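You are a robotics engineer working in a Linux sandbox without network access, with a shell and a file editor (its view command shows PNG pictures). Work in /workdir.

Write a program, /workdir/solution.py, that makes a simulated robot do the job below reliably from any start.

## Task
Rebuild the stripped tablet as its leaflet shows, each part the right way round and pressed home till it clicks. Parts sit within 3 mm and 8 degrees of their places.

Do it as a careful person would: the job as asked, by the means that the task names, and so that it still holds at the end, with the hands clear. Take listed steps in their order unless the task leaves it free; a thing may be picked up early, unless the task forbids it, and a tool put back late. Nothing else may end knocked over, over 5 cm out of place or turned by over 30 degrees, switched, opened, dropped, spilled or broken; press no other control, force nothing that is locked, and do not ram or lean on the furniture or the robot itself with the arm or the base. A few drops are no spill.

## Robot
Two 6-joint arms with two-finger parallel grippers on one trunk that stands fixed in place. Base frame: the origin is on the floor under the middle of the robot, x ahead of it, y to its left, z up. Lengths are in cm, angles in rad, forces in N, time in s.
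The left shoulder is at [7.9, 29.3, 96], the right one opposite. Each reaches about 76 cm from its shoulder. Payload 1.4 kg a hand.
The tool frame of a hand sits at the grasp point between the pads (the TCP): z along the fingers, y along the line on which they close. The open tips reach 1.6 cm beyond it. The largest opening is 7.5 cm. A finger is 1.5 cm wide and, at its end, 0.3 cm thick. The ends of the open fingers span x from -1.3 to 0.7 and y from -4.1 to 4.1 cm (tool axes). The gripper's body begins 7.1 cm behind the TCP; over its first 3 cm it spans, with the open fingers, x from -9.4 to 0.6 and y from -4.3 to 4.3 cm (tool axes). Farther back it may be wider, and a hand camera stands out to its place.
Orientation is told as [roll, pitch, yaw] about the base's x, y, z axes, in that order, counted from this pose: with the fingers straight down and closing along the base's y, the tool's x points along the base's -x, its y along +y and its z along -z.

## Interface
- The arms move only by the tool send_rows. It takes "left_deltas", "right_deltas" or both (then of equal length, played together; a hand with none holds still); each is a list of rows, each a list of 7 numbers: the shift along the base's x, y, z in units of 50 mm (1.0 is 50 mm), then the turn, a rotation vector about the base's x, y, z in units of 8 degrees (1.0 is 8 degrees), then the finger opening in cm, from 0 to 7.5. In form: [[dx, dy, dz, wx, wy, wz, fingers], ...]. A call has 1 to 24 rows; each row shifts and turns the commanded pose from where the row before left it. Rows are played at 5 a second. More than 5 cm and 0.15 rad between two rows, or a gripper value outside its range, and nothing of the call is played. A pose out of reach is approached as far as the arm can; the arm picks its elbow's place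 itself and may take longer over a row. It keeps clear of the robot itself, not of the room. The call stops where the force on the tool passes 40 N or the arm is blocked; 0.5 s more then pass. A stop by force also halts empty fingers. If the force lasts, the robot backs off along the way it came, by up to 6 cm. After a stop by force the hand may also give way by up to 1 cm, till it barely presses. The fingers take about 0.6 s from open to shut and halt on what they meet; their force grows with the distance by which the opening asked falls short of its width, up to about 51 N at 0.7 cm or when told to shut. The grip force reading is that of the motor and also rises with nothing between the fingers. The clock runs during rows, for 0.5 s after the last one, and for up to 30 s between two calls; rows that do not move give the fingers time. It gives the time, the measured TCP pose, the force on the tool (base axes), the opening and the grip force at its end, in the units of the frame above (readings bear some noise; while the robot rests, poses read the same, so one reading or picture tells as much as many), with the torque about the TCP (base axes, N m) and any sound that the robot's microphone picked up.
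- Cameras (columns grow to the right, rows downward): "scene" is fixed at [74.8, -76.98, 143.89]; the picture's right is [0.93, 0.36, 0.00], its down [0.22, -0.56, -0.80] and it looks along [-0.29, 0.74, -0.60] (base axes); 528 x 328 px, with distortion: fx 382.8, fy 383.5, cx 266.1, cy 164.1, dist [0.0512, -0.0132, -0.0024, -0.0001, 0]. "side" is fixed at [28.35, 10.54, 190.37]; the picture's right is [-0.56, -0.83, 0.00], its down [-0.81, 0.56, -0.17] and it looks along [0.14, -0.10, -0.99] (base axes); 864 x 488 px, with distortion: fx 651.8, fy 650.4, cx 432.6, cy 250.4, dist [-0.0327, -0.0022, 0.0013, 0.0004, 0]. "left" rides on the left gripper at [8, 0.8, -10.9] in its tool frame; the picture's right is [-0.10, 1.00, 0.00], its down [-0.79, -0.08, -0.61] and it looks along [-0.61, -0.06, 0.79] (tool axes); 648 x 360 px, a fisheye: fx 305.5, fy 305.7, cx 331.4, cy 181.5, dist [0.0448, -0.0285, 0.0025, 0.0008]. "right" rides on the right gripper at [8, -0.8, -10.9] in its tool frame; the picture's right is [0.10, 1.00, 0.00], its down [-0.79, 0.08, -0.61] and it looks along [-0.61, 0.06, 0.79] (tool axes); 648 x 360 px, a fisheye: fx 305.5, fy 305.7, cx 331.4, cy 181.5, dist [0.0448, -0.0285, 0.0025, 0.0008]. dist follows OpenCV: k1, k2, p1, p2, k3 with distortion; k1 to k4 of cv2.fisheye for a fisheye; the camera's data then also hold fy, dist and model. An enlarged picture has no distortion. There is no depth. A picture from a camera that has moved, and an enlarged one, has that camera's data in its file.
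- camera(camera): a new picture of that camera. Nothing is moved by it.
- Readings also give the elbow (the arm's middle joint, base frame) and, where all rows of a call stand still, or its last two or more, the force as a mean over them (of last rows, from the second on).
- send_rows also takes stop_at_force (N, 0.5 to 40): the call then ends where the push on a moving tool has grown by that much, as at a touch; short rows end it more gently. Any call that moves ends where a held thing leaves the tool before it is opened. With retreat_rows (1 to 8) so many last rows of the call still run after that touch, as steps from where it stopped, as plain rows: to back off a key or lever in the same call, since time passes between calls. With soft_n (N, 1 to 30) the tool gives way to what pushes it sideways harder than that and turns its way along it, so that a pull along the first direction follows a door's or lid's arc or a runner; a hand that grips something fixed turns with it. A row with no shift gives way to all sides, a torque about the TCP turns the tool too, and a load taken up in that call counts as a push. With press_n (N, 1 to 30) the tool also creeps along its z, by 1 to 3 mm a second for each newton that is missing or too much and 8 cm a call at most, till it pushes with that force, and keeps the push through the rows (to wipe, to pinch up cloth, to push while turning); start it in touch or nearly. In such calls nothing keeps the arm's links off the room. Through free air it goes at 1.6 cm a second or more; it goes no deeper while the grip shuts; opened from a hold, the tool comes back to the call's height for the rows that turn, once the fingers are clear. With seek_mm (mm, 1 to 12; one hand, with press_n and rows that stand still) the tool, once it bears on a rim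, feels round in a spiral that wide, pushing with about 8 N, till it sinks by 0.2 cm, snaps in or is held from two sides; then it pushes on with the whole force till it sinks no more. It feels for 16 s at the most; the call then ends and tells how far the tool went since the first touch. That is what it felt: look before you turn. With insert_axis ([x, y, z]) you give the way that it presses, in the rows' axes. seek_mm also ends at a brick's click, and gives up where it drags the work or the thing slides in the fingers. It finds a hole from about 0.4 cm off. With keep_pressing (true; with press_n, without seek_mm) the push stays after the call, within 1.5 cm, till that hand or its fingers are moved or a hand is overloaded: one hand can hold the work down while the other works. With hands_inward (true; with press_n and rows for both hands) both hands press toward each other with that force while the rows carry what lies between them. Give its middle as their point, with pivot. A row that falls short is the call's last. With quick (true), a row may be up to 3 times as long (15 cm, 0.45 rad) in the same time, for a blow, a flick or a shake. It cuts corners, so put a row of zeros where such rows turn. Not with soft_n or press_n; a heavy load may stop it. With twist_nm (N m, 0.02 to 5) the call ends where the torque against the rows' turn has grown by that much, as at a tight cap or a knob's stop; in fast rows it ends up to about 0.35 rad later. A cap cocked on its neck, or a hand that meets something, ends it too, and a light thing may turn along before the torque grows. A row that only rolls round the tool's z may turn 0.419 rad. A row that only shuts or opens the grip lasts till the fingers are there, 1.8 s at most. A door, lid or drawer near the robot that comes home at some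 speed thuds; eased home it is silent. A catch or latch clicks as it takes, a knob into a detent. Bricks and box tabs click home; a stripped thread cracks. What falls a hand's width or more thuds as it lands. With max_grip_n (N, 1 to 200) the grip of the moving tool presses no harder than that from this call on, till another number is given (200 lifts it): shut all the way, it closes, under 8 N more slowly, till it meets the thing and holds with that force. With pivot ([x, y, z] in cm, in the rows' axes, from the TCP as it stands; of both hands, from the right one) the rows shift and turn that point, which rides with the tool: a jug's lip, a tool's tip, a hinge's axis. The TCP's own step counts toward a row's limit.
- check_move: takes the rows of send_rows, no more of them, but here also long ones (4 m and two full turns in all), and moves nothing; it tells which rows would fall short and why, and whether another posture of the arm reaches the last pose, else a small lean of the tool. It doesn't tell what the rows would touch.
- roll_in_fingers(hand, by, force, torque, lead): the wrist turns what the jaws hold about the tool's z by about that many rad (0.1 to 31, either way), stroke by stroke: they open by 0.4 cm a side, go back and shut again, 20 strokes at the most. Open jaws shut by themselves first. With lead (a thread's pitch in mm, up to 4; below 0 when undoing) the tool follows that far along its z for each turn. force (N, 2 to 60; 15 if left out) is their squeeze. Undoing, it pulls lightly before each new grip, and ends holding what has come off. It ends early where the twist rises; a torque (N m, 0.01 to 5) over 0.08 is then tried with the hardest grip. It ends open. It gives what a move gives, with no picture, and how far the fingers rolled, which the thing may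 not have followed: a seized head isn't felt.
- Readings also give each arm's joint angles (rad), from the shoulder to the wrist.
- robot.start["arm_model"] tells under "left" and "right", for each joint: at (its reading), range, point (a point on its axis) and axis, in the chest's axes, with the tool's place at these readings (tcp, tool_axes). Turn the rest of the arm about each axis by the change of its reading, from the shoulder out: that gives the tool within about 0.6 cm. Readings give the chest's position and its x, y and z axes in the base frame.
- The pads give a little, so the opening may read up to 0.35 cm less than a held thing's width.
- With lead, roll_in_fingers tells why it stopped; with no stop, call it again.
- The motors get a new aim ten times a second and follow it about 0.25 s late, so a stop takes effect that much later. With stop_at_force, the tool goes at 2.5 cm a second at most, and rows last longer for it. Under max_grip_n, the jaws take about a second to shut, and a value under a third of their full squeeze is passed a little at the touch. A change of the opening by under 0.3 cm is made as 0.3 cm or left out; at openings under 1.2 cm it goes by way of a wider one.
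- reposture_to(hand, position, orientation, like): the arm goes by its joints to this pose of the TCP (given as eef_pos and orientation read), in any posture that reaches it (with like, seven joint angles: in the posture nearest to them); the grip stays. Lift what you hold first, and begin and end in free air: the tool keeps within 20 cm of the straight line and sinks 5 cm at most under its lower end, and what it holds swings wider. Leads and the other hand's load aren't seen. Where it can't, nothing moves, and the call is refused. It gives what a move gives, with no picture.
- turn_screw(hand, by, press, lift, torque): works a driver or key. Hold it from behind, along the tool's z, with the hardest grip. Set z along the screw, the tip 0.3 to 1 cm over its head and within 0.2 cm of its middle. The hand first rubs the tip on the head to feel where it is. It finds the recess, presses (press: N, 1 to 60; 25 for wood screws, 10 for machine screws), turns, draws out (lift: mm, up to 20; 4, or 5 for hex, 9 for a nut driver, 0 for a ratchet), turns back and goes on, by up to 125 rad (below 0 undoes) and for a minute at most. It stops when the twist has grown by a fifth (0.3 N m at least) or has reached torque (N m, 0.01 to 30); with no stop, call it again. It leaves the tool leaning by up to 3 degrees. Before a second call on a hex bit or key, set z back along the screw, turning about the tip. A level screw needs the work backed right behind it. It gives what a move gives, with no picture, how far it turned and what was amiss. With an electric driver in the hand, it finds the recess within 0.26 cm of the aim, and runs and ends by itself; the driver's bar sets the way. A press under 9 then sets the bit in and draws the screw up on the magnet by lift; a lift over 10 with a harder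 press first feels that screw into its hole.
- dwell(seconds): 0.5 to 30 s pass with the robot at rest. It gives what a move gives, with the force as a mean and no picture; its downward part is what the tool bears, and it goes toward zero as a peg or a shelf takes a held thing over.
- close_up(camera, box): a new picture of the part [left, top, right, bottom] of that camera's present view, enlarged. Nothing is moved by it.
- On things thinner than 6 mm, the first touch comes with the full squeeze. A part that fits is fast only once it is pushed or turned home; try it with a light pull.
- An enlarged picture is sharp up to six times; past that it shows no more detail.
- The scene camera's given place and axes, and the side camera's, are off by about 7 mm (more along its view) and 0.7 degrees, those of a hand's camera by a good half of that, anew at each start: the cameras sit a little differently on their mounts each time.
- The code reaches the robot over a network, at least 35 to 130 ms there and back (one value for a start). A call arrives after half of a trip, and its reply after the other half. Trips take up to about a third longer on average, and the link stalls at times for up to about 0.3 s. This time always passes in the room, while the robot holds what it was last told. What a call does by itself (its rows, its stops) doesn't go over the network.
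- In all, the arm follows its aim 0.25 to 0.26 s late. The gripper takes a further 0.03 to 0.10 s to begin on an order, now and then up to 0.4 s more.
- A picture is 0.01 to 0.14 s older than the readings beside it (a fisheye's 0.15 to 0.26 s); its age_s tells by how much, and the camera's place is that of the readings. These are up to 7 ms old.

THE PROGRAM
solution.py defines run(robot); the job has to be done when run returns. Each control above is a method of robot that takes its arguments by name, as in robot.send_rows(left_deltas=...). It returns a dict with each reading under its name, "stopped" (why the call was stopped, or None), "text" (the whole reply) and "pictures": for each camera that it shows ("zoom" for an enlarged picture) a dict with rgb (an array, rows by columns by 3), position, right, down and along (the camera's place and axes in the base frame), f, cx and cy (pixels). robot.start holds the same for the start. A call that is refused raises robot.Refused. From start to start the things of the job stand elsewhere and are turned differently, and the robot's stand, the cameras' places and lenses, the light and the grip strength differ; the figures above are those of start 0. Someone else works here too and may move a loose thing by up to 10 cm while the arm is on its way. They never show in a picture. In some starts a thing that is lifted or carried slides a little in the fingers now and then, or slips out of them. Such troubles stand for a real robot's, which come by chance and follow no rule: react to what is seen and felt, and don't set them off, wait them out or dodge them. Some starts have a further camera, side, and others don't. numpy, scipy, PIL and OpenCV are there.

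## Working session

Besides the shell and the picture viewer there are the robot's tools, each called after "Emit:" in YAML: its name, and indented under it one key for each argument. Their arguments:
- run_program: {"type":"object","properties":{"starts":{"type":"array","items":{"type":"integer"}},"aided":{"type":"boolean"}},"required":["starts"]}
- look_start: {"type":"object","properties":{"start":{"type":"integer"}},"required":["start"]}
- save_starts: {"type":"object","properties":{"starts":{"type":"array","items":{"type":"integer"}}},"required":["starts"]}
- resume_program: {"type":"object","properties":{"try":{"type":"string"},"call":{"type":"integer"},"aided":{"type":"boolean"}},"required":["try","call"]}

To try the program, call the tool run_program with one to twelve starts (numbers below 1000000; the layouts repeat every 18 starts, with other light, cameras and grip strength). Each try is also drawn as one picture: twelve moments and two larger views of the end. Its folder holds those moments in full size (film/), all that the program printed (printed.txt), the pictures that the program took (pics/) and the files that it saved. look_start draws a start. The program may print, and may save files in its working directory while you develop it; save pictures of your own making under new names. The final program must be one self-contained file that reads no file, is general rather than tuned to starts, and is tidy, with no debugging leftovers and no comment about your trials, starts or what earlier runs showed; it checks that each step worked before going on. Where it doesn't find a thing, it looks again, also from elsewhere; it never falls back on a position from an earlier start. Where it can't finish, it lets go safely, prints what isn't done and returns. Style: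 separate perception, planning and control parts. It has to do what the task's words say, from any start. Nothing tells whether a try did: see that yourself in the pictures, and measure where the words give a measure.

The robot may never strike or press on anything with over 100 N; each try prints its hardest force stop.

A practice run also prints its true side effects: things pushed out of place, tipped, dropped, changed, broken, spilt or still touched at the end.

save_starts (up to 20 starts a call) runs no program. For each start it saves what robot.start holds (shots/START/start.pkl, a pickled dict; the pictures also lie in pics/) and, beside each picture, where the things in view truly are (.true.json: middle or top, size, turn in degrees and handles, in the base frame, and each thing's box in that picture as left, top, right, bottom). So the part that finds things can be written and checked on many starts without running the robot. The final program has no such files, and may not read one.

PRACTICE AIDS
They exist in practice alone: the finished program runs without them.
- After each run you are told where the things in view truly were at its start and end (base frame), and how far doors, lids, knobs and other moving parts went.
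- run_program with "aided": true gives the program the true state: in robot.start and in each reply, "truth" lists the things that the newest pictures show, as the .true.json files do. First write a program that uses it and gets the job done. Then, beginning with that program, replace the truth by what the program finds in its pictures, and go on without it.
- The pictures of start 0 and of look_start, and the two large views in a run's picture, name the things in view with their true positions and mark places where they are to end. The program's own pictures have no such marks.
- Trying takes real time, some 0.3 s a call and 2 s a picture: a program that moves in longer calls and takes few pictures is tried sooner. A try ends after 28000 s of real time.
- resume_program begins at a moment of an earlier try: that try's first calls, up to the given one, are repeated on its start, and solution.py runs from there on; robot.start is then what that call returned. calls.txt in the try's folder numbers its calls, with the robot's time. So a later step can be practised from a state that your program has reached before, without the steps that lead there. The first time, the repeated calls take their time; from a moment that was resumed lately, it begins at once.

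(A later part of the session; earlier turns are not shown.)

```bash
cd /workdir && cat src/25_scene* src/30_kin*
```

```text
def spread(model):
    """The search's pixels per cm and step of yaw that suit a model's size."""
    density = np.clip(12 / np.sqrt(model.radius), 2.0, 12.0)
    return density, 2.2 / (model.radius * density)


def misfit(model, A, B):
    """How far a model's corners lie from each other at two poses, along B's x or y at the most."""
    return np.abs(apply(inv(B) @ A, model.corners) - model.corners)[:, :2].max()


def attitudes(kind):
    """The ways, other than upright, in which a fallen part may come to lie, as turns about its middle."""
    model, turns = MODELS[kind], [(0, np.pi, 0)]
    for angle in np.arange(0, SYMMETRY.get(kind, 2 * np.pi) - 0.001, np.pi / 2):
        axis = np.array([np.cos(angle), np.sin(angle), 0])
        if np.abs(axis[1::-1]) @ model.size[:2] < 3.3:
            turns += [axis * np.radians(degrees) for degrees in (45, 90, 140)]
    return [pose(rot=turn(spin)) @ pose(-model.middle) for spin in turns]


class Thing:
    """A model at a pose in an anchor's frame; while a hand holds it, in that hand's frame."""

    def __init__(self, kind, anchor, local=np.eye(4), firm=True):
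        self.kind, self.model = kind, MODELS[kind]
        self.anchor, self.local, self.holder = anchor, local, None
        self.grasped = None     # its pose in the hand when it was taken, or after it last slid
        self.firm = firm        # it lies level at a known height
        self.fixed = False      # it has clicked home
        self.lost = False       # it has to be looked for, starting where it was
        self.drags = 0

    @property
    def pose(self):
        return (self.holder.hand(self.anchor) if self.holder else self.anchor.pose) @ self.local

    @property
    def riding(self):
        """Whether it lies firmly on the shell or the tray that carries its anchor."""
        return self.firm and not self.holder and self.local[2, 3] > -0.1

    @property
    def toppled(self):
        return tilt_of(self.pose) > 0.6

    @property
    def top(self):
        return apply(self.pose, self.model.skin)[:, 2].max()

    def rest(self, anchor, T, firm):
        self.anchor, self.local, self.holder = anchor, inv(anchor.pose) @ T, None
        self.firm, self.lost = firm, False


class Scene:
    """Everything found so far, kept up to date from the hands' pictures."""

    def __init__(self):
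        self.things, self.bases = [], {}
        self.mat = None         # the shell's pose as it was found

    def add(self, *arguments):
        self.things.append(Thing(*arguments))
        return self.things[-1]

    def add_base(self, name, T):
        """The shell, or a tray with the parts that belong on its pedestals."""
        self.bases[name] = self.add(name, Anchor(T))
        if name == "shell":
            self.mat = T
        for kind, x, y in TRAYS.get(name, []):
            if kind != "battery":
                self.add(kind, self.bases[name].anchor, flat(x, y, PEDESTAL))

    def move_anchor(self, anchor, T):
        """The shell or a tray has been moved with what rides on it; what lies beside it stays."""
        T = levelled(T, anchor.pose[2, 3])
        for thing in self.things:
            if thing.anchor is anchor and not thing.riding and not thing.holder:
                thing.local = inv(T) @ thing.pose
        anchor.pose = T
        anchor.jolt(1.0)

    def first(self, kind):
        return next(thing for thing in self.things if thing.kind == kind)

    def nearest_anchor(self, T):
        def distance(base):
            return np.linalg.norm(np.maximum(np.abs((inv(base.pose) @ T)[:2, 3]) - base.model.size[:2] / 2, 0))
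        return min(self.bases.values(), key=distance).anchor

    def lying(self, skip=()):
        return [t for t in self.things if not t.holder and not t.lost and t not in skip]

    def ground(self, points, skip=()):
        """The height of whatever is topmost at each point."""
        off_mat = (np.abs(apply(inv(self.mat), points)[:, :2] - MAT_MIDDLE) > MAT_HALF).any(1)
        heights = MAT_TOP - MAT_THICKNESS * off_mat
        for thing in self.lying(skip):
            T = thing.pose
            if np.linalg.norm(points[:, :2] - T[:2, 3], axis=1).min() < thing.model.radius + 0.5:
                local = apply(inv(T), points)
                heights = np.maximum(heights, points[:, 2] + thing.model.height(local) - local[:, 2])
        return heights

    def under(self, model, T, skip=(), margin=0.0):
        """The ground's heights over a model's footprint, widened by a margin."""
        x, y = (np.linspace(-half, half, int(half / 0.2) + 3) for half in model.size[:2] / 2 + margin)
        return self.ground(apply(T, np.stack(np.broadcast_arrays(x[:, None], y, 0), -1).reshape(-1, 3)), skip)

    def ceiling(self, points, margin):
        """The top of the tallest thing that comes within a margin of each point, as seen from above."""
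        heights = np.full(len(points), MAT_TOP)
        for thing in self.lying():
            frame = inv(levelled(thing.pose))
            outline, local = apply(frame @ thing.pose, thing.model.skin)[:, :2], apply(frame, points)[:, :2]
            near = ((local > outline.min(0) - margin) & (local < outline.max(0) + margin)).all(1)
            heights[near] = np.maximum(heights[near], thing.top)
        return heights

    def clearance(self, thing, T):
        """How high over the ground a thing would be at a pose. What only touches its flanks doesn't count."""
        points = apply(T, thing.model.skin)
        inward = (apply(T, thing.model.middle) - points) * (1, 1, 0)
        drawn = points + inward * np.minimum(1, 0.2 / (np.linalg.norm(inward, axis=1, keepdims=True) + 1e-9))
        return (points[:, 2] - self.ground(drawn, [thing])).min()

    def settle(self, thing, T, camera, span):
        """A pose moved along a camera's line of sight, by up to `span` in height, till the thing touches the ground."""
        rises = np.arange(-span, span, 0.1)
        gaps = np.array([self.clearance(thing, at_height(T, camera, T[2, 3] + rise)) for rise in rises])
        best = np.argmin(np.maximum(np.abs(gaps), 0.05) + 0.03 * np.abs(rises))
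        return at_height(T, camera, T[2, 3] + rises[best] - np.clip(gaps[best], -0.1, 0.1))

    def balanced(self, thing, T):
        """Whether the ground bears a level thing on all sides of its middle."""
        reach = 0.12 * thing.model.size[:2]
        under = self.ground(apply(T, np.c_[rounded(0, 0, *2 * reach), np.zeros(4)]), [thing])
        return under.min() > T[2, 3] - 0.04

    # -- looking

    def bodies(self, arm, camera, skip):
        """The known things but those to skip, in the camera's frame."""
        return [(t.model, inv(arm.mount) @ t.local if t.holder is arm else inv(camera) @ t.pose)
                for t in self.things if not t.lost and t not in skip]

    def sight(self, arm, picture, anchor, skip=(), reach=0.0, limit=2.5):
        """Tell the arm where it is from the things that ride on an anchor, searching for them
        within `reach` if need be. False if they don't show; a setback if they have moved by over `limit`."""
        members = [t for t in self.lying(skip) if t.anchor is anchor and t.riding]
        if not members:
            return False
        believed, doubt = arm.hand(anchor), arm.belief.doubt(arm.q, anchor)
        camera, pivot = believed @ arm.mount, flat(*believed[:3, 3])
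        group = [(t.model, inv(pivot) @ t.pose) for t in members]
        held = [t for t in self.things if t.holder is arm]
        context = [(t.model, inv(arm.mount) @ t.local) for t in held]
        riders = [(m, inv(pivot) @ camera @ T) for m, T in self.bodies(arm, camera, members + held)]

        def match(guess, sigma, slack, start=None):
            return fit(picture, group, guess, sigma, context, slack, start, riders)

        def guesses():
            yield inv(camera) @ pivot
            yaws = yaw_of(anchor.pose) + np.linspace(-0.32, 0.32, 9)
            for rise in (0, 1.2, -1.2, 2.4, -2.4)[:(reach > 0) * (5 if doubt[2] > 0.4 else 1)]:
                centre = anchor.pose[:3, 3] + (0, 0, rise)
                for _, T in search(picture, camera, [(t.model, t.local) for t in members], centre, reach, yaws, 3, count=2):
                    yield inv(camera) @ T @ inv(anchor.pose) @ pivot

        best = match(inv(camera) @ pivot, 2 * doubt, 0.1 if doubt[:3].max() < 0.15 else 0.5)
        if best.score < 0.8 and doubt[:3].max() < 0.15:
            best = max(best, match(inv(camera) @ pivot, 2 * doubt, 0.5), key=lambda r: r.score)
        if best.score < 0.75 and (best.count > 200 * best.score or doubt[0] > 0.8):
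            loose = np.maximum(3 * doubt, (2, 2, 0.3, 0.015, 0.015, 0.1))
            for guess in guesses():
                result = match(guess, loose, 0.3, match(guess, loose, 1.4).pose)
                if result.score > max(0.55, best.score + 0.08) and result.count > max(250, best.count):
                    best = result
                if best.score > 0.62:
                    break
        TRACE("sight", arm, picture, [(m, best.pose @ P) for m, P in group], context + [(m, best.pose @ P) for m, P in riders], best)  # DEV
        if best.score < 0.55 or best.count < 100 or best.score * best.count < 95:
            return False
        hand = pivot @ inv(best.pose) @ inv(arm.mount)
        jump = apart(hand, believed)
        LOG("   JUMP", unstep(inv(believed) @ hand), doubt) if jump > 3 * doubt[:2].max() else 0  # DEV
        if arm.belief.knows(anchor) and jump + 8 * abs(yaw_of(hand @ inv(believed))) > limit:
            self.move_anchor(anchor, believed @ inv(hand) @ anchor.pose)
            raise Setback("the shell or a tray has moved")
        if jump > 3 * doubt[:2].max():
            anchor.jolt(jump)
        arm.belief.note(arm.q, anchor, hand, 4 * best.covariance + np.diag(np.repeat([0.005, 0.0005], 3) ** 2))
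        return True

    def measure(self, arm, picture, thing, expected, sigma, slack):
        """Fit a thing that is expected at a pose in its anchor's frame, or in the hand that
        holds it. The result's pose is in that same frame."""
        camera = arm.camera(thing.anchor)
        frame = inv(arm.mount) if thing.holder is arm else inv(camera) @ thing.anchor.pose
        context = self.bodies(arm, camera, [thing])
        pivot = expected if thing.holder else levelled(expected)
        result = fit(picture, [(thing.model, inv(pivot) @ expected)], frame @ pivot, sigma, context, slack)
        T = result.pose @ inv(pivot) @ expected
        TRACE("measure " + thing.kind, arm, picture, [(thing.model, T)], context, result)  # DEV
        quality = result.score * min(1.0, result.count / 25, 4 * likeness(picture, thing.model, T))
        return result._replace(pose=inv(frame) @ T, score=quality)

    def track(self, arm, picture, thing, grounded):
        """Fit a lying thing near where it was. `grounded` tells that the picture also shows where
        the ground is. Returns the fit's quality, its pose in the anchor's frame and whether it is firm."""
        def attempt(local, firm, height, tilt, reaches=((0.35, 0.1), (1.2, 0.3))):
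            best = None
            for slack, spin in reaches:
                result = self.measure(arm, picture, thing, local, (slack, slack, height, tilt, tilt, spin), slack)
                best = result if best is None or result.score > best.score else best
                if best.score > 0.7:
                    break
            return best.score, levelled(best.pose, local[2, 3]) if firm else best.pose, firm

        if grounded and thing.firm:
            return attempt(thing.local, True, 0.03, 0.006)
        score, local, _ = attempt(thing.local, False, 0.3, 0.06)
        if not grounded or thing.kind == "cover":
            return score, local, thing.firm
        frame, camera = thing.anchor.pose, arm.camera(thing.anchor)
        resting = inv(frame) @ self.settle(thing, frame @ local, camera, 0.8)
        options = [(0, (score, local, False)), (0.06, attempt(resting, False, 0.05, 0.06, [(0.2, 0.1)]))]
        if tilt_of(local) < 0.3:
            T = self.settle(thing, frame @ levelled(local), camera, 0.8)
            if self.balanced(thing, T):
                options.append((0.1, attempt(inv(frame) @ T, True, 0.03, 0.006, [(0.3, 0.1)])))
        return max(options, key=lambda option: option[0] + option[1][0])[1]

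    def hunt(self, picture, camera, thing, centre, reach, toppled=True):
        """Where a lost thing may be within reach of a place, the likeliest first, as (quality, pose).
        If it doesn't show upright, it is looked for in the ways in which it may have toppled."""
        model, period = thing.model, SYMMETRY.get(thing.kind, 2 * np.pi)
        density, stride = spread(model)
        known = outlines(picture, [(t.model, inv(camera) @ t.pose) for t in self.lying()])

        def roughs(attitude, period, count):
            yaws = np.linspace(0, period, int(period / stride) + 1, endpoint=False)
            middle = np.r_[centre[:2], MAT_TOP + 0.8]
            return [(score, T @ attitude) for score, T in
                    search(picture, camera, [(model, attitude)], middle, reach, yaws, density, count, False, known)]

        def judge(rough, tilt, flips):
            guess = inv(camera) @ self.settle(thing, rough, camera, 1.6)
            about = pose(apply(guess, model.middle), camera[:3, :3].T)
            fits = [(fit(picture, [(model, P)], about, (1, 1, 0.2, tilt, tilt, 0.2), slack=2 / density), P)
                    for P in (inv(about) @ guess @ flat(0, 0, 0, flip) for flip in flips)]
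            result, P = max(fits, key=lambda item: item[0].score * item[0].count)
            seen = result.pose @ P
            uv = picture.project(apply(seen, model.points[~model.lower])).astype(int)
            shown = picture.shows(uv)
            novelty = 1 - known[tuple(uv[shown].T[::-1])].sum() / len(uv)
            quality = result.score * likeness(picture, model, seen) ** 0.3
            quality *= np.prod(np.minimum(1, (result.count / 40, 0.55 + novelty, 1.5 * shown.mean())))
            TRACE("hunt %s q=%.2f" % (thing.kind, quality), None, picture, [(model, seen)], [], result) if quality > 0.3 else 0  # DEV
            T = camera @ seen
            if any(apart(t.pose, T) < max(1.2, 0.6 * model.radius) and t.kind == thing.kind for t in self.lying()):
                quality = 0.0
            return quality, result.count, T @ flat(0, 0, 0, period * np.round(yaw_of(inv(T) @ thing.pose) / period))

        flips = (0, np.pi)[:1 + (period > 4)]
        found = [judge(T, 0.07, flips) for _, T in roughs(pose(-model.middle), period, 8)]
        if toppled and thing.kind != "cover" and all(quality < 0.8 for quality, _, _ in found):
            others = [item for attitude in attitudes(thing.kind) for item in roughs(attitude, 2 * np.pi, 3)]
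            found += [judge(T, 0.2, flips) for _, T in sorted(others, key=lambda item: -item[0])[:16]]
        found.sort(key=lambda item: -item[0] * item[1] ** 0.2)
        return [(quality, T) for quality, _, T in found if quality > 0.4]


# ============================================================================
# Planning
# ============================================================================

JOINTS = [0, 1, 3, 4, 5, 6]     # the six real joints among the seven readings
DOWN = np.diag([-1.0, 1.0, -1.0])   # the tool's axes with the fingers straight down
OPEN = 7.5                      # the fingers' widest opening
STIFFNESS = np.array([8000, 8000, 8000, 1000, 1000, 1000.0])    # of the joints, in N cm per radian
SIGHT_LINE = np.array([-0.41, 0, 0.91])     # through the middle of the close view, in the hand's axes


class Chain:
    """One arm: a turning base, three joints in its plane, and two at the wrist."""

    def __init__(self, start, side):
        model = start["arm_model"][side]
        chest = pose(start["chest position"], np.array(start["chest axes"]).T)
        self.limits = np.array(model["range"])[JOINTS]
        self.points = apply(chest, np.array(model["point"])[JOINTS])
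        self.axes = unit(np.array(model["axis"])[JOINTS] @ chest[:3, :3].T)
        self.tool = chest @ pose(model["tcp"], Rotation.from_matrix(np.array(model["tool_axes"]).T).as_matrix())
        self.tool, self.points, self.axes = self.frames(-np.array(model["at"])[JOINTS])
        self.wrist = np.array([self.points[5, 0], self.points[4, 1], self.points[4, 2]])

    def frames(self, q):
        """The tool's pose and every joint's point and axis at the angles q."""
        T, points, axes = np.eye(4), [], []
        for point, axis, angle in zip(self.points, self.axes, q):
            points.append(apply(T, point))
            axes.append(T[:3, :3] @ axis)
            R = turn(axis * angle)
            T = T @ pose(point - R @ point, R)
        return T @ self.tool, np.array(points), np.array(axes)

    def forward(self, q):
        return self.frames(q)[0]

    def jacobian(self, q):
        """Shift of the TCP and turn of the tool (base axes) per radian of each joint."""
        T, points, axes = self.frames(q)
        return np.vstack([np.cross(axes, T[:3, 3] - points).T, axes.T])

    def lever(self, q, point):
        """Shift of a point that rides with the tool, per radian of each joint."""
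        _, points, axes = self.frames(q)
        return np.cross(axes, point - points).T

    def inverse(self, T):
        """Joint angles for a tool pose, and the room left to the nearest limit:
        cm of stretch, or tenths of a radian at a joint. Below zero it is out of reach."""
        base, shoulder, elbow, forearm = self.points[:4]
        wrist = apply(T @ inv(self.tool), self.wrist)
        azimuth = np.arctan2(wrist[1] - base[1], wrist[0] - base[0])
        plane = turn((0, 0, -azimuth))
        z = plane @ T[:3, 2]
        lean = np.arctan2(z[0], z[2]) % (2 * np.pi)
        span = (plane @ (wrist - base) + base - shoulder
                - (self.wrist[2] - forearm[2]) * np.array([np.sin(lean), 0, np.cos(lean)]))[[0, 2]]
        upper, lower = (elbow - shoulder)[[0, 2]], (forearm - elbow)[[0, 2]]
        a, b, c = (np.linalg.norm(v) for v in (upper, lower, span))
        bend = np.arccos(np.clip((c * c - a * a - b * b) / (2 * a * b), -1, 1))
        q = np.zeros(6)
        q[0] = azimuth * self.axes[0, 2]
        q[1] = np.arctan2(*span) - np.arctan2(b * np.sin(bend), a + b * np.cos(bend))
        q[2] = bend - np.arctan2(*lower)
        q[3] = lean - q[1] - q[2]
        q[4] = np.arccos(np.clip(z[1] * self.tool[1, 2], -1, 1))
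        R = turn((0, 0, azimuth)) @ turn((0, lean, 0)) @ turn(self.axes[4] * q[4])
        q[5] = rotvec(R.T @ T[:3, :3] @ self.tool[:3, :3].T) @ self.axes[5]
        margins = np.minimum(q - self.limits[:, 0], self.limits[:, 1] - q)
        return q, min(a + b - c, 10 * margins.min())

    def solve(self, T):
        """Joint angles that match a pose within reach exactly."""
        q = self.inverse(T)[0]
        for _ in range(2):
            now = self.forward(q)
            error = np.r_[T[:3, 3] - now[:3, 3], rotvec(T[:3, :3] @ now[:3, :3].T)]
            q = q + np.clip(np.linalg.lstsq(self.jacobian(q), error, rcond=1e-5)[0], -0.01, 0.01)
        return q
```

```bash
cd /workdir && cat src/35_pl*
```

```text
def leaning(yaw, pitch, spin=0.0):
    """The hand's axes with the fingers leaning by `pitch` towards the direction `yaw`."""
    return turn((0, 0, yaw)) @ turn((0, -pitch, 0)) @ DOWN @ turn((0, 0, spin))


def self_clearance(tool):
    """How far the hand's camera stays from the robot's shoulders and platform."""
    x, y, z = apply(tool, CAMERA)
    return min(np.hypot(x - 6, abs(y) - 30) - 13, max(x - 20.5, z - 92))


Grip = namedtuple("Grip", "cost hand width")    # the hand's pose in the part's frame
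Hold = namedtuple("Hold", "cost arm grip pose opening")     # a grip on a part at a pose
Poke = namedtuple("Poke", "cost arm hand tip")  # closed fingers; `tip` is their lowest point in the hand

CAMERA = (8.0, 0, -10.9)        # in the tool's frame
FINGER_THICKNESS = 0.35
BULK = np.array([(x, side * y, z) for side in (-1, 1) for x, y, z in (
    (0.3, 4.3, -8.7), (-9.9, 4.3, -8.7), (2, 6.5, -12), (-6, 6.5, -12), (11.3, 2.5, -10.2), (11.3, 0.5, -10.2))])
BLADE = np.array([(x, 0, -depth) for depth in (0, 0.4, 1.0, 2.5)
                  for x in np.linspace(0, -FINGER_END - 1.02 * depth, 4)])


def fingertips(hand, opening):
    """Points along the ends of both fingers."""
    return apply(hand, np.vstack([BLADE[:4] + (0, side * (opening / 2 + 0.2), 0) for side in (-1, 1)]))


def grips(kind):
    """Every way of taking a part from above, the handiest first."""
    handling = HANDLING[kind]
    size = handling.size or MODELS[kind].size[:2]
    found = []
    for quarter, degrees in itertools.product(range(4), (0, 10, 20, 28, 34, 38, -10, -20, -30)):
        length, width = size[quarter % 2], size[1 - quarter % 2]
        if width > OPEN - 1:
            continue
        pitch, yaw = np.radians(degrees), quarter * np.pi / 2
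        back = np.interp(degrees, (-30, -20, 0, 10, 20, 35), (0.9, 0.85, 0.5, 0.4, 0.25, 0.08))
        height = handling.tips + FINGER_END * max(0, -np.sin(pitch))
        for offset in (length / 2 - 1) * np.array((0, -0.5, 0.5, -1, 1) if length > 3.4 else (0,)):
            cost = np.interp(degrees, (-30, -10, 0, 10, 20, 28, 38), (4.0, 1.0, 0.1, 0, 0.4, 1.5, 6.0))
            cost += 0.35 * abs(offset) + 0.5 * (width > length + 1)
            hand = pose(turn((0, 0, yaw)) @ (offset - back, 0, height), leaning(yaw, pitch))
            found.append(Grip(cost, hand, width))
    return sorted(found, key=lambda grip: grip.cost)


class Planner:
    """Chooses hands, grips and resting places by what they cost in reach and room."""

    HANDOVER = 4.0      # the cost of laying a part down on the way

    def __init__(self, scene, arms):
        self.scene, self.arms = scene, arms
        self.berth = None       # where the shell is to lie while it is worked on

    def stretch(self, point):
        """How far a point is from the nearer shoulder, as seen from above."""
        return min(np.linalg.norm(point[:2] - arm.chain.points[0, :2]) for arm in self.arms)

    def choose_berth(self):
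        """Have the shell drawn nearer if its far seats are at the end of the arms' reach."""
        excess = self.stretch(apply(self.scene.mat, (0, 6, 0))) - 52
        self.berth = self.scene.mat @ flat(0, -min(excess, 9.0) if excess > 2 else 0)

    def on_berth(self, model, T):
        """Whether a model at a pose lies in the shell's way to its berth."""
        corners = apply(inv(self.berth) @ T, model.corners)[:, :2]
        return ((corners.min(0) < (12.8, 8)) & (corners.max(0) > (-12.8, -9))).all()

    def stance(self, arm, hand, anchor, skip=()):
        """What it costs an arm to hold its hand at a pose; None if it can't."""
        if arm.chain.inverse(hand @ inv(HAND))[1] < -3:
            return None
        tool = arm.belief.tool(hand, anchor, 1)
        q, room = arm.chain.inverse(tool)
        if room < 0.55 or arm.chain.inverse(lifted(tool, 5))[1] < 0.3 or self_clearance(tool) < 0:
            return None
        bulk = apply(hand, BULK)
        if (bulk[:, 2] - self.scene.ground(bulk, skip)).min() < 0.35:
            return None
        return 1.2 * max(0, 2.5 - room) + 4 * max(0, 1.5 - room) + 2 * max(0, abs(q[4] - np.pi / 2) - 0.6) + 0.15 * abs(q[5])

    def finger_room(self, thing, hand, width, floor):
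        """How far each finger can stand off a part before it meets something that rises above its floor."""
        offsets = np.arange(0.06, 1.7, 0.12)
        points = np.array([BLADE + (0, side * (width / 2 + offset), 0) for offset in offsets for side in (-1, 1)])
        points = apply(hand, points.reshape(-1, 3))
        ground = self.scene.ground(points, [thing])
        depth = np.where(ground > floor + 0.03, ground - points[:, 2], 0).reshape(len(offsets), -1).max(1)
        return np.r_[offsets[depth > 0.1], 1.8][0] - 0.06 - FINGER_THICKNESS

    def hold(self, arm, thing, grip, T, anchor, picking):
        """The hold of a grip on a thing at the pose T; None if the arm can't get there."""
        cost = self.stance(arm, T @ grip.hand, anchor, [thing])
        if cost is None:
            return None
        floor = T[2, 3] if tilt_of(T) < 0.6 else apply(T, thing.model.skin)[:, 2].min()
        room = self.finger_room(thing, T @ grip.hand, grip.width, floor + 0.1 * (picking and not thing.firm))
        gap = np.clip(room - 0.2, 0.3, 1.0) if picking else 0.25
        cost += 2 * max(0, (0.9 if picking else 0.6) - room) + 25 * max(0, (0.35 if picking else 0.2) - room)
        return Hold(cost, arm, grip, T, min(OPEN, grip.width + 2 * gap))

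    def holds(self, thing, T, anchor, picking, options=None):
        options = options or itertools.product(self.arms, grips(thing.kind))
        return [h for h in (self.hold(arm, thing, grip, T, anchor, picking) for arm, grip in options) if h]

    def landing(self, thing, start, goal, anchor):
        """The best hold with which a grip ends at the goal. A part that is out of
        level reach is put down on its near edge and let fall flat."""
        options = []
        for roll in (0, 0.05, 0.1, 0.15, 0.2, 0.25, 0.3, 0.36):
            drop = start.grip.width * np.sin(roll)
            for side in (-1, 1) if roll else (1,):
                across = unit(start.grip.hand[:3, 1] * (1, 1, 0)) * side
                edge = pose(-across * start.grip.width / 2)
                T = goal @ edge @ pose(rot=turn(np.cross(across, (0, 0, roll)))) @ inv(edge)
                end = self.hold(start.arm, thing, start.grip, T, anchor, False)
                if end:
                    options.append(end._replace(cost=end.cost + 6 * drop + 12 * roll))
            if options and (not roll or len(options) > 2) or thing.kind != "main board":
                break
        return min(options, key=lambda h: h.cost, default=None)

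    def resting_places(self, thing, off_shell, margin=0.7):
        """Level, free places to lay a thing down for a while, with their anchors."""
        shell, model, places = self.scene.bases["shell"], thing.model, []
        if thing.kind == "cover":
            for name, yaw in itertools.product(TRAYS, np.radians(np.arange(0, 360, 30))):
                tray = self.scene.bases[name]
                T = tray.pose @ flat(0, 0, 0, yaw)
                places.append((levelled(T, self.scene.under(model, T, [thing]).max() - 0.7), tray.anchor))
            return places
        spots = [(x, y) for x in range(-24, 25, 4) for y in (-12.5, 12.5)]
        spots += [(x, y) for x in (-21, -17, 17, 21) for y in (-8, -4, 0, 4)]
        spots += [] if off_shell else [(x, -1.2) for x in (-4, 0, 4)]
        pending = apart(shell.pose, self.berth) > 2.5 and not any(t.fixed for t in self.scene.things)
        for (x, y), yaw in itertools.product(spots, np.radians(np.arange(0, 360, 45))):
            T = (self.berth if pending and off_shell else shell.pose) @ flat(x, y, 0, yaw)
            heights = self.scene.under(model, T, [thing], margin)
            if np.ptp(heights) < 0.05 and heights.min() > MAT_TOP - 0.05 and not (off_shell and heights.max() > MAT_TOP):
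                places.append((levelled(T, heights.max()), self.scene.nearest_anchor(T)))
        return places

    def route(self, thing, goal, starts, aside=False):
        """The next leg of a thing's way to the goal as (one of the holds to start with, hold at
        its end, the end's anchor, whether that is the goal); None if no hand can take it."""
        shell = self.scene.bases["shell"].anchor
        starts = sorted((s._replace(cost=s.cost + s.grip.cost) for s in starts), key=lambda h: h.cost)
        best, bound = None, np.inf
        for start in () if aside else starts:
            end = self.landing(thing, start, goal, shell) if start.cost < bound else None
            if end and start.cost + end.cost < bound:
                best, bound = (start, end, shell, True), start.cost + end.cost
        if not starts or bound < starts[0].cost + self.HANDOVER:
            return best
        lasts = [self.landing(thing, Hold(0, arm, grip, None, None), goal, shell)
                 for arm, grip in itertools.product(self.arms, grips(thing.kind))]
        lasts = sorted((h._replace(cost=h.cost + h.grip.cost) for h in lasts if h), key=lambda h: h.cost)
        for T, anchor in self.resting_places(thing, aside or thing.kind == "battery"):
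            if not thing.holder and apart(T, thing.pose) < 3 and abs(wrap(yaw_of(T) - yaw_of(thing.pose))) < 0.4:
                continue
            onward = self.cheapest(thing, lasts, T, anchor, True, 20)
            rest = onward[0] if onward else 25 + 4 * abs(wrap(yaw_of(T) - yaw_of(goal))) + 0.2 * T[0, 3]
            rest += self.HANDOVER + 0.03 * apart(T, goal)
            first = self.cheapest(thing, starts, T, anchor, False, bound - rest)
            if first:
                best, bound = (*first[1:], anchor, False), first[0] + rest
        return best

    def cheapest(self, thing, holds, T, anchor, picking, bound):
        """Of holds sorted by cost, the one whose grip also does best at T, as (cost, it, its hold at T)."""
        best = None
        for hold in holds:
            if hold.cost >= bound:
                break
            other = self.hold(hold.arm, thing, hold.grip, T, anchor, picking)
            if other and hold.cost + other.cost < bound:
                bound = hold.cost + other.cost
                best = bound, hold, other
        return best

    def rescues(self, thing):
        """Every hold on a toppled part that closes along one of its level edges."""
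        T, model, holds = thing.pose, thing.model, []
        if thing.kind == "motor":
            T = T @ flat(0, 0, 0, np.arctan2(T[2, 1], T[2, 0]))
        floor = apply(T, model.skin)[:, 2].min()
        for k, side, degrees, arm in itertools.product((0, 1), (-1, 1), range(-40, 39, 13), self.arms):
            across, along = side * T[:3, k], T[:3, 1 - k]
            if abs(across[2]) > 0.55 or model.size[k] > OPEN - 1:
                continue
            down = unit(np.cross(across, np.cross(across, (0, 0, 1))))
            R = np.c_[np.cross(across, down), across, down] @ turn((0, -np.radians(degrees), 0))
            tip = np.average(BLADE[:4], 0, np.exp(-BLADE[:4] @ R[2] / 0.1))
            for offset in (0, -1, 1)[:3 if model.size[1 - k] > 2.5 else 1]:
                spot = apply(T, model.middle) + along * offset * min(2.5, model.size[1 - k] / 2 - 0.6)
                spot[2] = max(spot[2] - 0.35, floor + 0.5 * abs(across[2]) * model.size[k])
                grip = Grip(4 * abs(across[2]) + (degrees / 45) ** 2, inv(thing.pose) @ pose(spot - R @ tip, R), model.size[k])
                holds.append(self.hold(arm, thing, grip, thing.pose, thing.anchor, True))
        return [hold._replace(cost=hold.cost + hold.grip.cost) for hold in holds if hold]

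    def releases(self, thing, start):
        """The leans at which a held part, if let go, falls the right way up or at least onto its
        side, as (cost, lean, the hand's height over the ground)."""
        model, part = thing.model, inv(start.grip.hand)
        across = np.argmax(np.abs(start.grip.hand[:2, 1]))
        tipping = np.arctan2(model.size[2], model.size[1 - across])     # on its side, it stands a lean of this much
        for pitch in np.radians(np.arange(-66, 79, 6)):
            R = pose(rot=leaning(0, pitch))
            lowest = apply(R @ part, model.skin)[:, 2].min()
            height = max(-lowest, 0.1 - apply(R, BLADE)[:, 2].min(), 1.2 - apply(R, BULK)[:, 2].min())
            tilt, fall = tilt_of(R @ part), height + lowest
            if tilt < np.pi / 2 - tipping - 0.25:
                yield 1.5 * tilt + 2 * fall, pitch, height
            elif abs(tilt - np.pi / 2) < tipping - 0.1 and tilt_of(thing.pose) > 2.2:
                yield 7 + 8 * fall, pitch, height

    def righting(self, thing):
        """How to turn a toppled part back, as (hold on it, the hand's pose to let it go at, anchor); None if there is no way."""
        plans = sorted(((start.cost + cost, start, pitch, height) for start in self.rescues(thing)
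                        for cost, pitch, height in self.releases(thing, start)), key=lambda plan: plan[0])
        places = [(T, anchor) for T, anchor in self.resting_places(thing, True, 2.0)]
        places = list({tuple(T[:2, 3].round()): (T, anchor) for T, anchor in places}.values())
        best, bound = None, np.inf
        for cost, start, pitch, height in plans[:40]:
            for (T, anchor), yaw in itertools.product(places, np.radians(np.arange(0, 360, 30))):
                hand = pose(T[:3, 3] + (0, 0, height), leaning(yaw, pitch))
                total = cost + 0.03 * apart(T, thing.pose) + 0.1 * max(0, self.stretch(T[:3, 3]) - 40)
                stance = self.stance(start.arm, hand, anchor, [thing]) if total < bound - 0.3 else None
                if stance is not None and total + stance < bound:
                    best, bound = (start, hand, anchor), total + stance
        return best

    def poke(self, thing, point, force, prefer=None, shift=(0, 0, 0)):
        """The best way to put closed fingers on a point of a thing, push down and then
        move by a shift; None if there is none."""
        options = []
        for arm, degrees, swing, spin in itertools.product(
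                self.arms, (0, 10, 20, 28, 34, 40, 46, 52), (0, -0.4, 0.4), np.radians(np.arange(-90, 91, 30))):
            outward = point - arm.chain.points[0]
            R = leaning(np.arctan2(outward[1], outward[0]) + swing, np.radians(degrees), spin)
            ends = np.array([(x, y, 0) for x in (0, -FINGER_END) for y in (-0.33, 0.33)])
            tip = np.average(ends, 0, np.exp(-ends @ R[2] / 0.05))
            hand = pose(point - R @ tip, R)
            cost = (degrees / 20) ** 2 + abs(swing) + 0.4 * abs(spin) + 0.04 * np.hypot(*outward[:2])
            options.append(Poke(cost + 1.5 * (arm is not prefer), arm, hand, tip))
        best = None
        for option in sorted(options, key=lambda o: o.cost):
            if best and option.cost >= best.cost:
                break
            cost = self.stance(option.arm, option.hand, thing.anchor)
            if cost is None or any(shift) and self.stance(option.arm, pose(shift) @ option.hand, thing.anchor) is None:
                continue
            chain = option.arm.chain
            q = chain.inverse(option.arm.belief.tool(option.hand, thing.anchor, 1))[0]
            aim = chain.forward(q - force * chain.lever(q, point)[2] / STIFFNESS)
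            blade = apply(option.hand, np.vstack([BLADE + (0, y, 0) for y in (-0.5, 0.5)]))
            cost += option.cost + 10 * max(0, (self.scene.ground(blade, [thing]) - blade[:, 2]).max() + 0.05)
            cost += max(0, -self_clearance(aim)) + 5 * max(0, -chain.inverse(aim)[1])
            if best is None or cost < best.cost:
                best = option._replace(cost=cost)
        return best

    def haul(self, thing):
        """The slide over free ground after which a thing is easiest to take, as (cost, shift)."""
        model, options = thing.model, [(np.inf, None)]
        floor = self.scene.under(model, thing.pose, [thing]).max()
        for angle in np.radians(np.arange(0, 360, 20)):
            for distance in np.arange(1.5, 16, 1.5):
                shift = distance * np.array([np.cos(angle), np.sin(angle), 0])
                T = pose(shift) @ thing.pose
                heights = self.scene.under(model, T, [thing], 0.2 * min(distance - 1.5, 2))
                if heights.max() > floor + 0.05 or heights.min() < min(floor, MAT_TOP) - 0.05 and shift[0] > -1 or T[0, 3] < self.berth[0, 3] - 4:
                    break
                T = levelled(T, np.percentile(heights, 72))
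                starts = self.holds(thing, T, thing.anchor, True) if distance > 2 else []
                cost = min((h.cost + h.grip.cost for h in starts), default=0.5 * self.stretch(T[:3, 3]) - 10)
                fall = max(0, apply(thing.pose, model.skin)[:, 2].min() - T[2, 3])
                options.append((cost + 0.25 * distance + (2 if model.radius > 4 else 15) * fall, shift))
        return min(options, key=lambda option: option[0])

    def post(self, eye):
        """A hand pose beside the shell from which it sees in under a cover that the other hand holds."""
        shell, side, options = self.scene.bases["shell"], np.sign(eye.chain.points[0, 1]), []
        for swing, degrees, distance in itertools.product((0.55, 0.3, 0, -0.3), (26, 18, 32), (36, 42)):
            R = leaning(yaw_of(shell.pose) + (swing if side > 0 else np.pi - swing), np.radians(degrees))
            hand = pose(apply(shell.pose, (-4 * side, 0, 0)) - R @ (eye.mount[:3, 3] + distance * SIGHT_LINE), R)
            cost = self.stance(eye, hand, shell.anchor)
            if cost is not None:
                options.append((cost - 2 * abs(swing) + abs(degrees - 26) / 8 + distance / 6, hand))
        if not options:
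            raise Setback("nowhere to look from")
        return min(options, key=lambda option: option[0])[1]

    def vantage(self, point, anchor, distance, arms=None):
        """An arm and a hand pose from which a point shows in the middle of the close view."""
        best = None
        for arm, degrees, yaw, extra in itertools.product(
                arms or self.arms, (0, -12, 12, 24, 33), np.radians(np.arange(-120, 121, 20)), (0, 6, 12, 18, 26, 36)):
            cost = (degrees / 14) ** 2 + extra / 5
            cost += 0.02 * np.linalg.norm(point[:2] - arm.chain.points[0, :2]) + 0.5 * arm.parked
            if best and cost >= best[0]:
                continue
            R = leaning(yaw, np.radians(degrees))
            hand = pose(point - R @ (arm.mount[:3, 3] + (distance + extra) * SIGHT_LINE), R)
            stance = self.stance(arm, hand, anchor)
            if stance is not None and (best is None or cost + stance < best[0]):
                best = cost + stance, arm, hand
        return best and best[1:]
```

```bash
cd /workdir && cat src/40_arm*
```

```text
# ============================================================================
# Control
# ============================================================================

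PLAY = np.array([0.010, 0.028, 0.015, 0.019, 0.019, 0.014])     # how far a sliding joint trails its aim
BACKLASH = np.array([0.0027, 0, 0, 0, 0, 0])                    # how far a link may stay behind its motor
SHOULDER = np.eye(6)[1]                                         # the joint that raises and lowers the arm
CLOSE_VIEW = [200, 10, 460, 200]                                # the fingertips and what lies round them


class Arm:
    """One arm, steered joint by joint so that each joint's friction can be made up for."""

    def __init__(self, robot, side):
        self.robot, self.side = robot, side
        self.chain = Chain(robot.start, side)
        self.belief = Belief(self.chain)
        self.q = None
        self.read(robot.start)
        self.command, self.aim, self.opening = self.tool, self.q, OPEN
        self.told_mount = inv(self.tool) @ Picture(robot.start["pictures"][side]).told
        self.mount = inv(HAND) @ self.told_mount
        self.play = np.array([PLAY, PLAY])      # going up, going down
        self.parked, self.clicks, self.pops = False, 0, 0

    # -- readings

    def read(self, reply):
        """Joint angles, sharpened by the finer reading of the tool's pose."""
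        q, position, angles, self.width = (np.array(reply[f"{self.side}_{name}"], float)
                                           for name in ("joint angles", "eef_pos", "orientation", "width"))
        q, R = q[JOINTS], Rotation.from_euler("xyz", angles).as_matrix() @ DOWN
        now, scale = self.chain.forward(q), np.repeat([0.1, 1.0], 3)
        error = np.r_[position - now[:3, 3], rotvec(R @ now[:3, :3].T)] * scale
        J = self.chain.jacobian(q) * scale[:, None]
        self.update(q + np.linalg.solve(J.T @ J + np.eye(6), J.T @ error))

    def update(self, q):
        self.q = q if self.q is None else np.clip(self.q, q - BACKLASH, q + BACKLASH)
        self.tool = self.chain.forward(self.q)

    def hand(self, anchor):
        return self.belief.hand(self.q, anchor)

    def camera(self, anchor):
        return self.hand(anchor) @ self.mount

    def picture(self, view=CLOSE_VIEW):
        picture = Picture(self.robot.close_up(camera=self.side, box=view)["pictures"]["zoom"])
        self.update(self.chain.solve(picture.told @ inv(self.told_mount)))
        hide_hand(picture, self.mount, self.width)
        return picture

    def lever(self, anchor, point):
        """Shift of a point (in the hand's frame) per radian of each joint."""
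        wrist = apply(inv(self.chain.tool @ HAND), self.chain.wrist)
        reach = self.hand(anchor)[:3, :3] @ (point - wrist)
        return self.chain.lever(self.q, apply(self.tool @ HAND, wrist) + reach)

    # -- raw motion

    def play_rows(self, rows, **options):
        """Returns what cut the rows short, if anything did."""
        try:
            reply = self.robot.send_rows(**{f"{self.side}_deltas": rows}, **options)
        except self.robot.Refused as refusal:
            return str(refusal)
        self.read(reply)
        lines = reply["text"].splitlines()
        sounds = [line for line in lines if line.startswith("heard")]
        self.clicks += sum("snap" in sound or "click" in sound for sound in sounds)
        self.pops += sum("pop" in sound for sound in sounds)
        [LOG("   HEARD", line) for line in lines if "heard" in line]  # DEV
        return reply["stopped"] or next((line for line in lines if "out of reach" in line), None)

    def send(self, aims, **options):
        """Play joint aims, one a row."""
        rows, stride = [], 2.95 if options.get("quick") else 0.98
        for aim in aims:
            T = self.chain.forward(aim)
            shift, spin = T[:3, 3] - self.command[:3, 3], rotvec(T[:3, :3] @ self.command[:3, :3].T)
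            count = int(max(np.linalg.norm(shift) / 5, np.linalg.norm(spin) / 0.15) / stride) + 1
            rows += [(np.r_[shift / 5, np.degrees(spin) / 8] / count).tolist() + [self.opening]] * count
            self.command = T
        self.aim = aims[-1]
        before = self.q  # DEV
        for first in range(0, len(rows), 24):
            trouble = self.play_rows(rows[first:first + 24], **options)
            if trouble:
                self.recover()
                raise Setback(trouble)
        MOTION(self, before, aims)  # DEV

    def recover(self):
        """After a stop the command is lost: draw back and set it anew."""
        for _ in range(3):
            outward = (self.tool[:3, 3] - self.chain.points[0]) * (1, 1, 0)
            away = unit(unit(outward) * np.clip((38 - np.linalg.norm(outward)) / 25, -0.6, 0.6) + (0, 0, 1))
            self.play_rows([[*(0.25 * away).tolist(), 0, 0, 0, self.opening]] * 4)
            if self.reposture(pose(away) @ self.tool):
                return
        self.command = self.tool

    def reposture(self, T):
        """Go to a tool pose in one swing; this also tells where the command stands."""
        angles = Rotation.from_matrix(T[:3, :3] @ DOWN).as_euler("xyz")
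        try:
            reply = self.robot.reposture_to(hand=self.side, position=T[:3, 3].tolist(), orientation=angles.tolist(),
                                            like=np.insert(self.q, 2, 0).tolist())
        except self.robot.Refused:
            return False
        self.read(reply)
        self.aim = self.chain.solve(T)
        self.command = self.chain.forward(self.aim)
        return not reply["stopped"]

    def synchronise(self):
        """Set the command anew: hard pushes and the other arm's stops shift it unannounced."""
        self.reposture(self.chain.forward(self.rest()))

    def fingers(self, opening, **options):
        """Open or shut the fingers, in a row of their own so that it lasts till they are there."""
        if np.abs(self.rest() - self.aim).max() > 0.003:
            self.relax()
        self.opening = float(np.clip(opening, 0, OPEN))
        self.send([self.aim], **options)

    # -- motion that makes up for friction

    def lead(self, direction):
        """How far the aim must run ahead of joints that are to move that way, or to stay."""
        return np.where(direction > 0, self.play[0], np.where(direction < 0, -self.play[1], (self.play[0] - self.play[1]) / 2))

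    def rest(self):
        """The aim at which no joint is urged either way."""
        return self.q + self.lead(np.zeros(6))

    def follow(self, path, load=None):
        """Move through joint angles, one a row, and come to rest at the last.
        `load` is added to the aims; without one the move also measures the friction."""
        path = np.array([self.q, *path])
        direction, aims, run = np.zeros(6), [], np.zeros(6)
        for k in range(1, len(path)):
            ahead = path[min(k + 2, len(path) - 1)] - path[k - 1]
            turning = np.where(np.abs(ahead) > 0.003, np.sign(ahead), direction)
            run = np.where(turning == direction, run, 0) + np.abs(path[k] - path[k - 1])
            direction = turning
            aims.append(path[k] + self.lead(direction) + (0 if load is None else load))
        self.send(aims + aims[-1:])
        if load is None:
            self.learn(direction * (run > 0.015))

    def learn(self, direction):
        """Take note of how far the joints that have just slid freely stay behind their aims."""
        lag = np.clip((self.aim - self.q) * direction, 0.2 * PLAY, 2.5 * PLAY)
        for row, way in enumerate((1, -1)):
            self.play[row] += np.where(direction == way, 0.35 * (lag - self.play[row]), 0)

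    def line(self, start, end, pace):
        """Joint angles from start to end, eased, with the tool's height changing evenly
        and its camera clear of the robot."""
        A, B = self.chain.forward(start), self.chain.forward(end)
        length = max(np.linalg.norm(B[:3, 3] - A[:3, 3]) / pace, np.abs(end - start).max() / 0.11)
        path = []
        for share in np.linspace(0, 1, int(1.25 * length) + 3)[1:-1]:
            share = 0.5 * share + 0.25 * (1 - np.cos(np.pi * share))
            T = self.chain.forward(start + share * (end - start))
            T[2, 3] = A[2, 3] + share * (B[2, 3] - A[2, 3])
            T[:2, 3] += unit(T[:2, 3] - self.chain.points[0, :2]) * max(0, -1 - self_clearance(T))
            path.append(self.chain.inverse(T)[0])
        return path + [end]

    def glide(self, goal, pace=1.5, load=None):
        self.follow(self.line(self.q, goal, pace), load)

    def travel(self, above, goal, pace=4.0):
        """Straight up to one posture and across to another."""
        rise = self.line(self.q, above, 2.0) if np.abs(above - self.q).max() > 0.004 else []
        self.follow(rise + self.line(above, goal, pace))

    def nudge(self, steps):
        """Turn stuck wrist joints by a few milliradians with short pulses."""
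        if np.abs(steps).max() > 0.024:
            steps = steps * (np.abs(steps) > 0.008)
            return self.follow([self.q + steps / 2, self.q + steps])
        way, count = np.sign(steps) * (np.abs(steps) > 0.0008), int(np.abs(steps).max() / 0.008) + 1
        self.send([self.q + self.lead(way) + way * (0.007 + 2.8 * np.abs(steps) / count), self.rest()] * count)

    def sink(self, depth, touching=False):
        """Lower the tool (or raise it) by the shoulder alone, while friction holds the other joints.
        Unless it may be touching something, it goes on till it has got there."""
        rate = -self.chain.jacobian(self.q)[2, 1]
        goal, way = self.q[1] + depth / rate, np.sign(depth / rate) * SHOULDER
        for _ in range(1 if touching else 4):
            start, run = self.q + self.lead(way), (goal - self.q[1]) * SHOULDER
            start += way * max(0, way @ (self.aim - start))
            before, count = self.q, int(abs(run[1] * rate) / 0.35) + 2
            self.send([start + run * min(1, k / count) for k in range(1, count + 2)])
            if not touching and way @ (self.q - before) > 0.004:
                self.learn(way)
            if (goal - self.q[1]) * way[1] * abs(rate) < 0.12 + 0.15 * abs(depth):
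                break
        self.relax()

    def relax(self):
        """Take the urge off the joints, so that none slips on later."""
        self.send([self.rest()])

    def ramp(self, aim, count):
        self.send([self.aim + (aim - self.aim) * min(1, k / count) for k in range(1, count + 2)])
```

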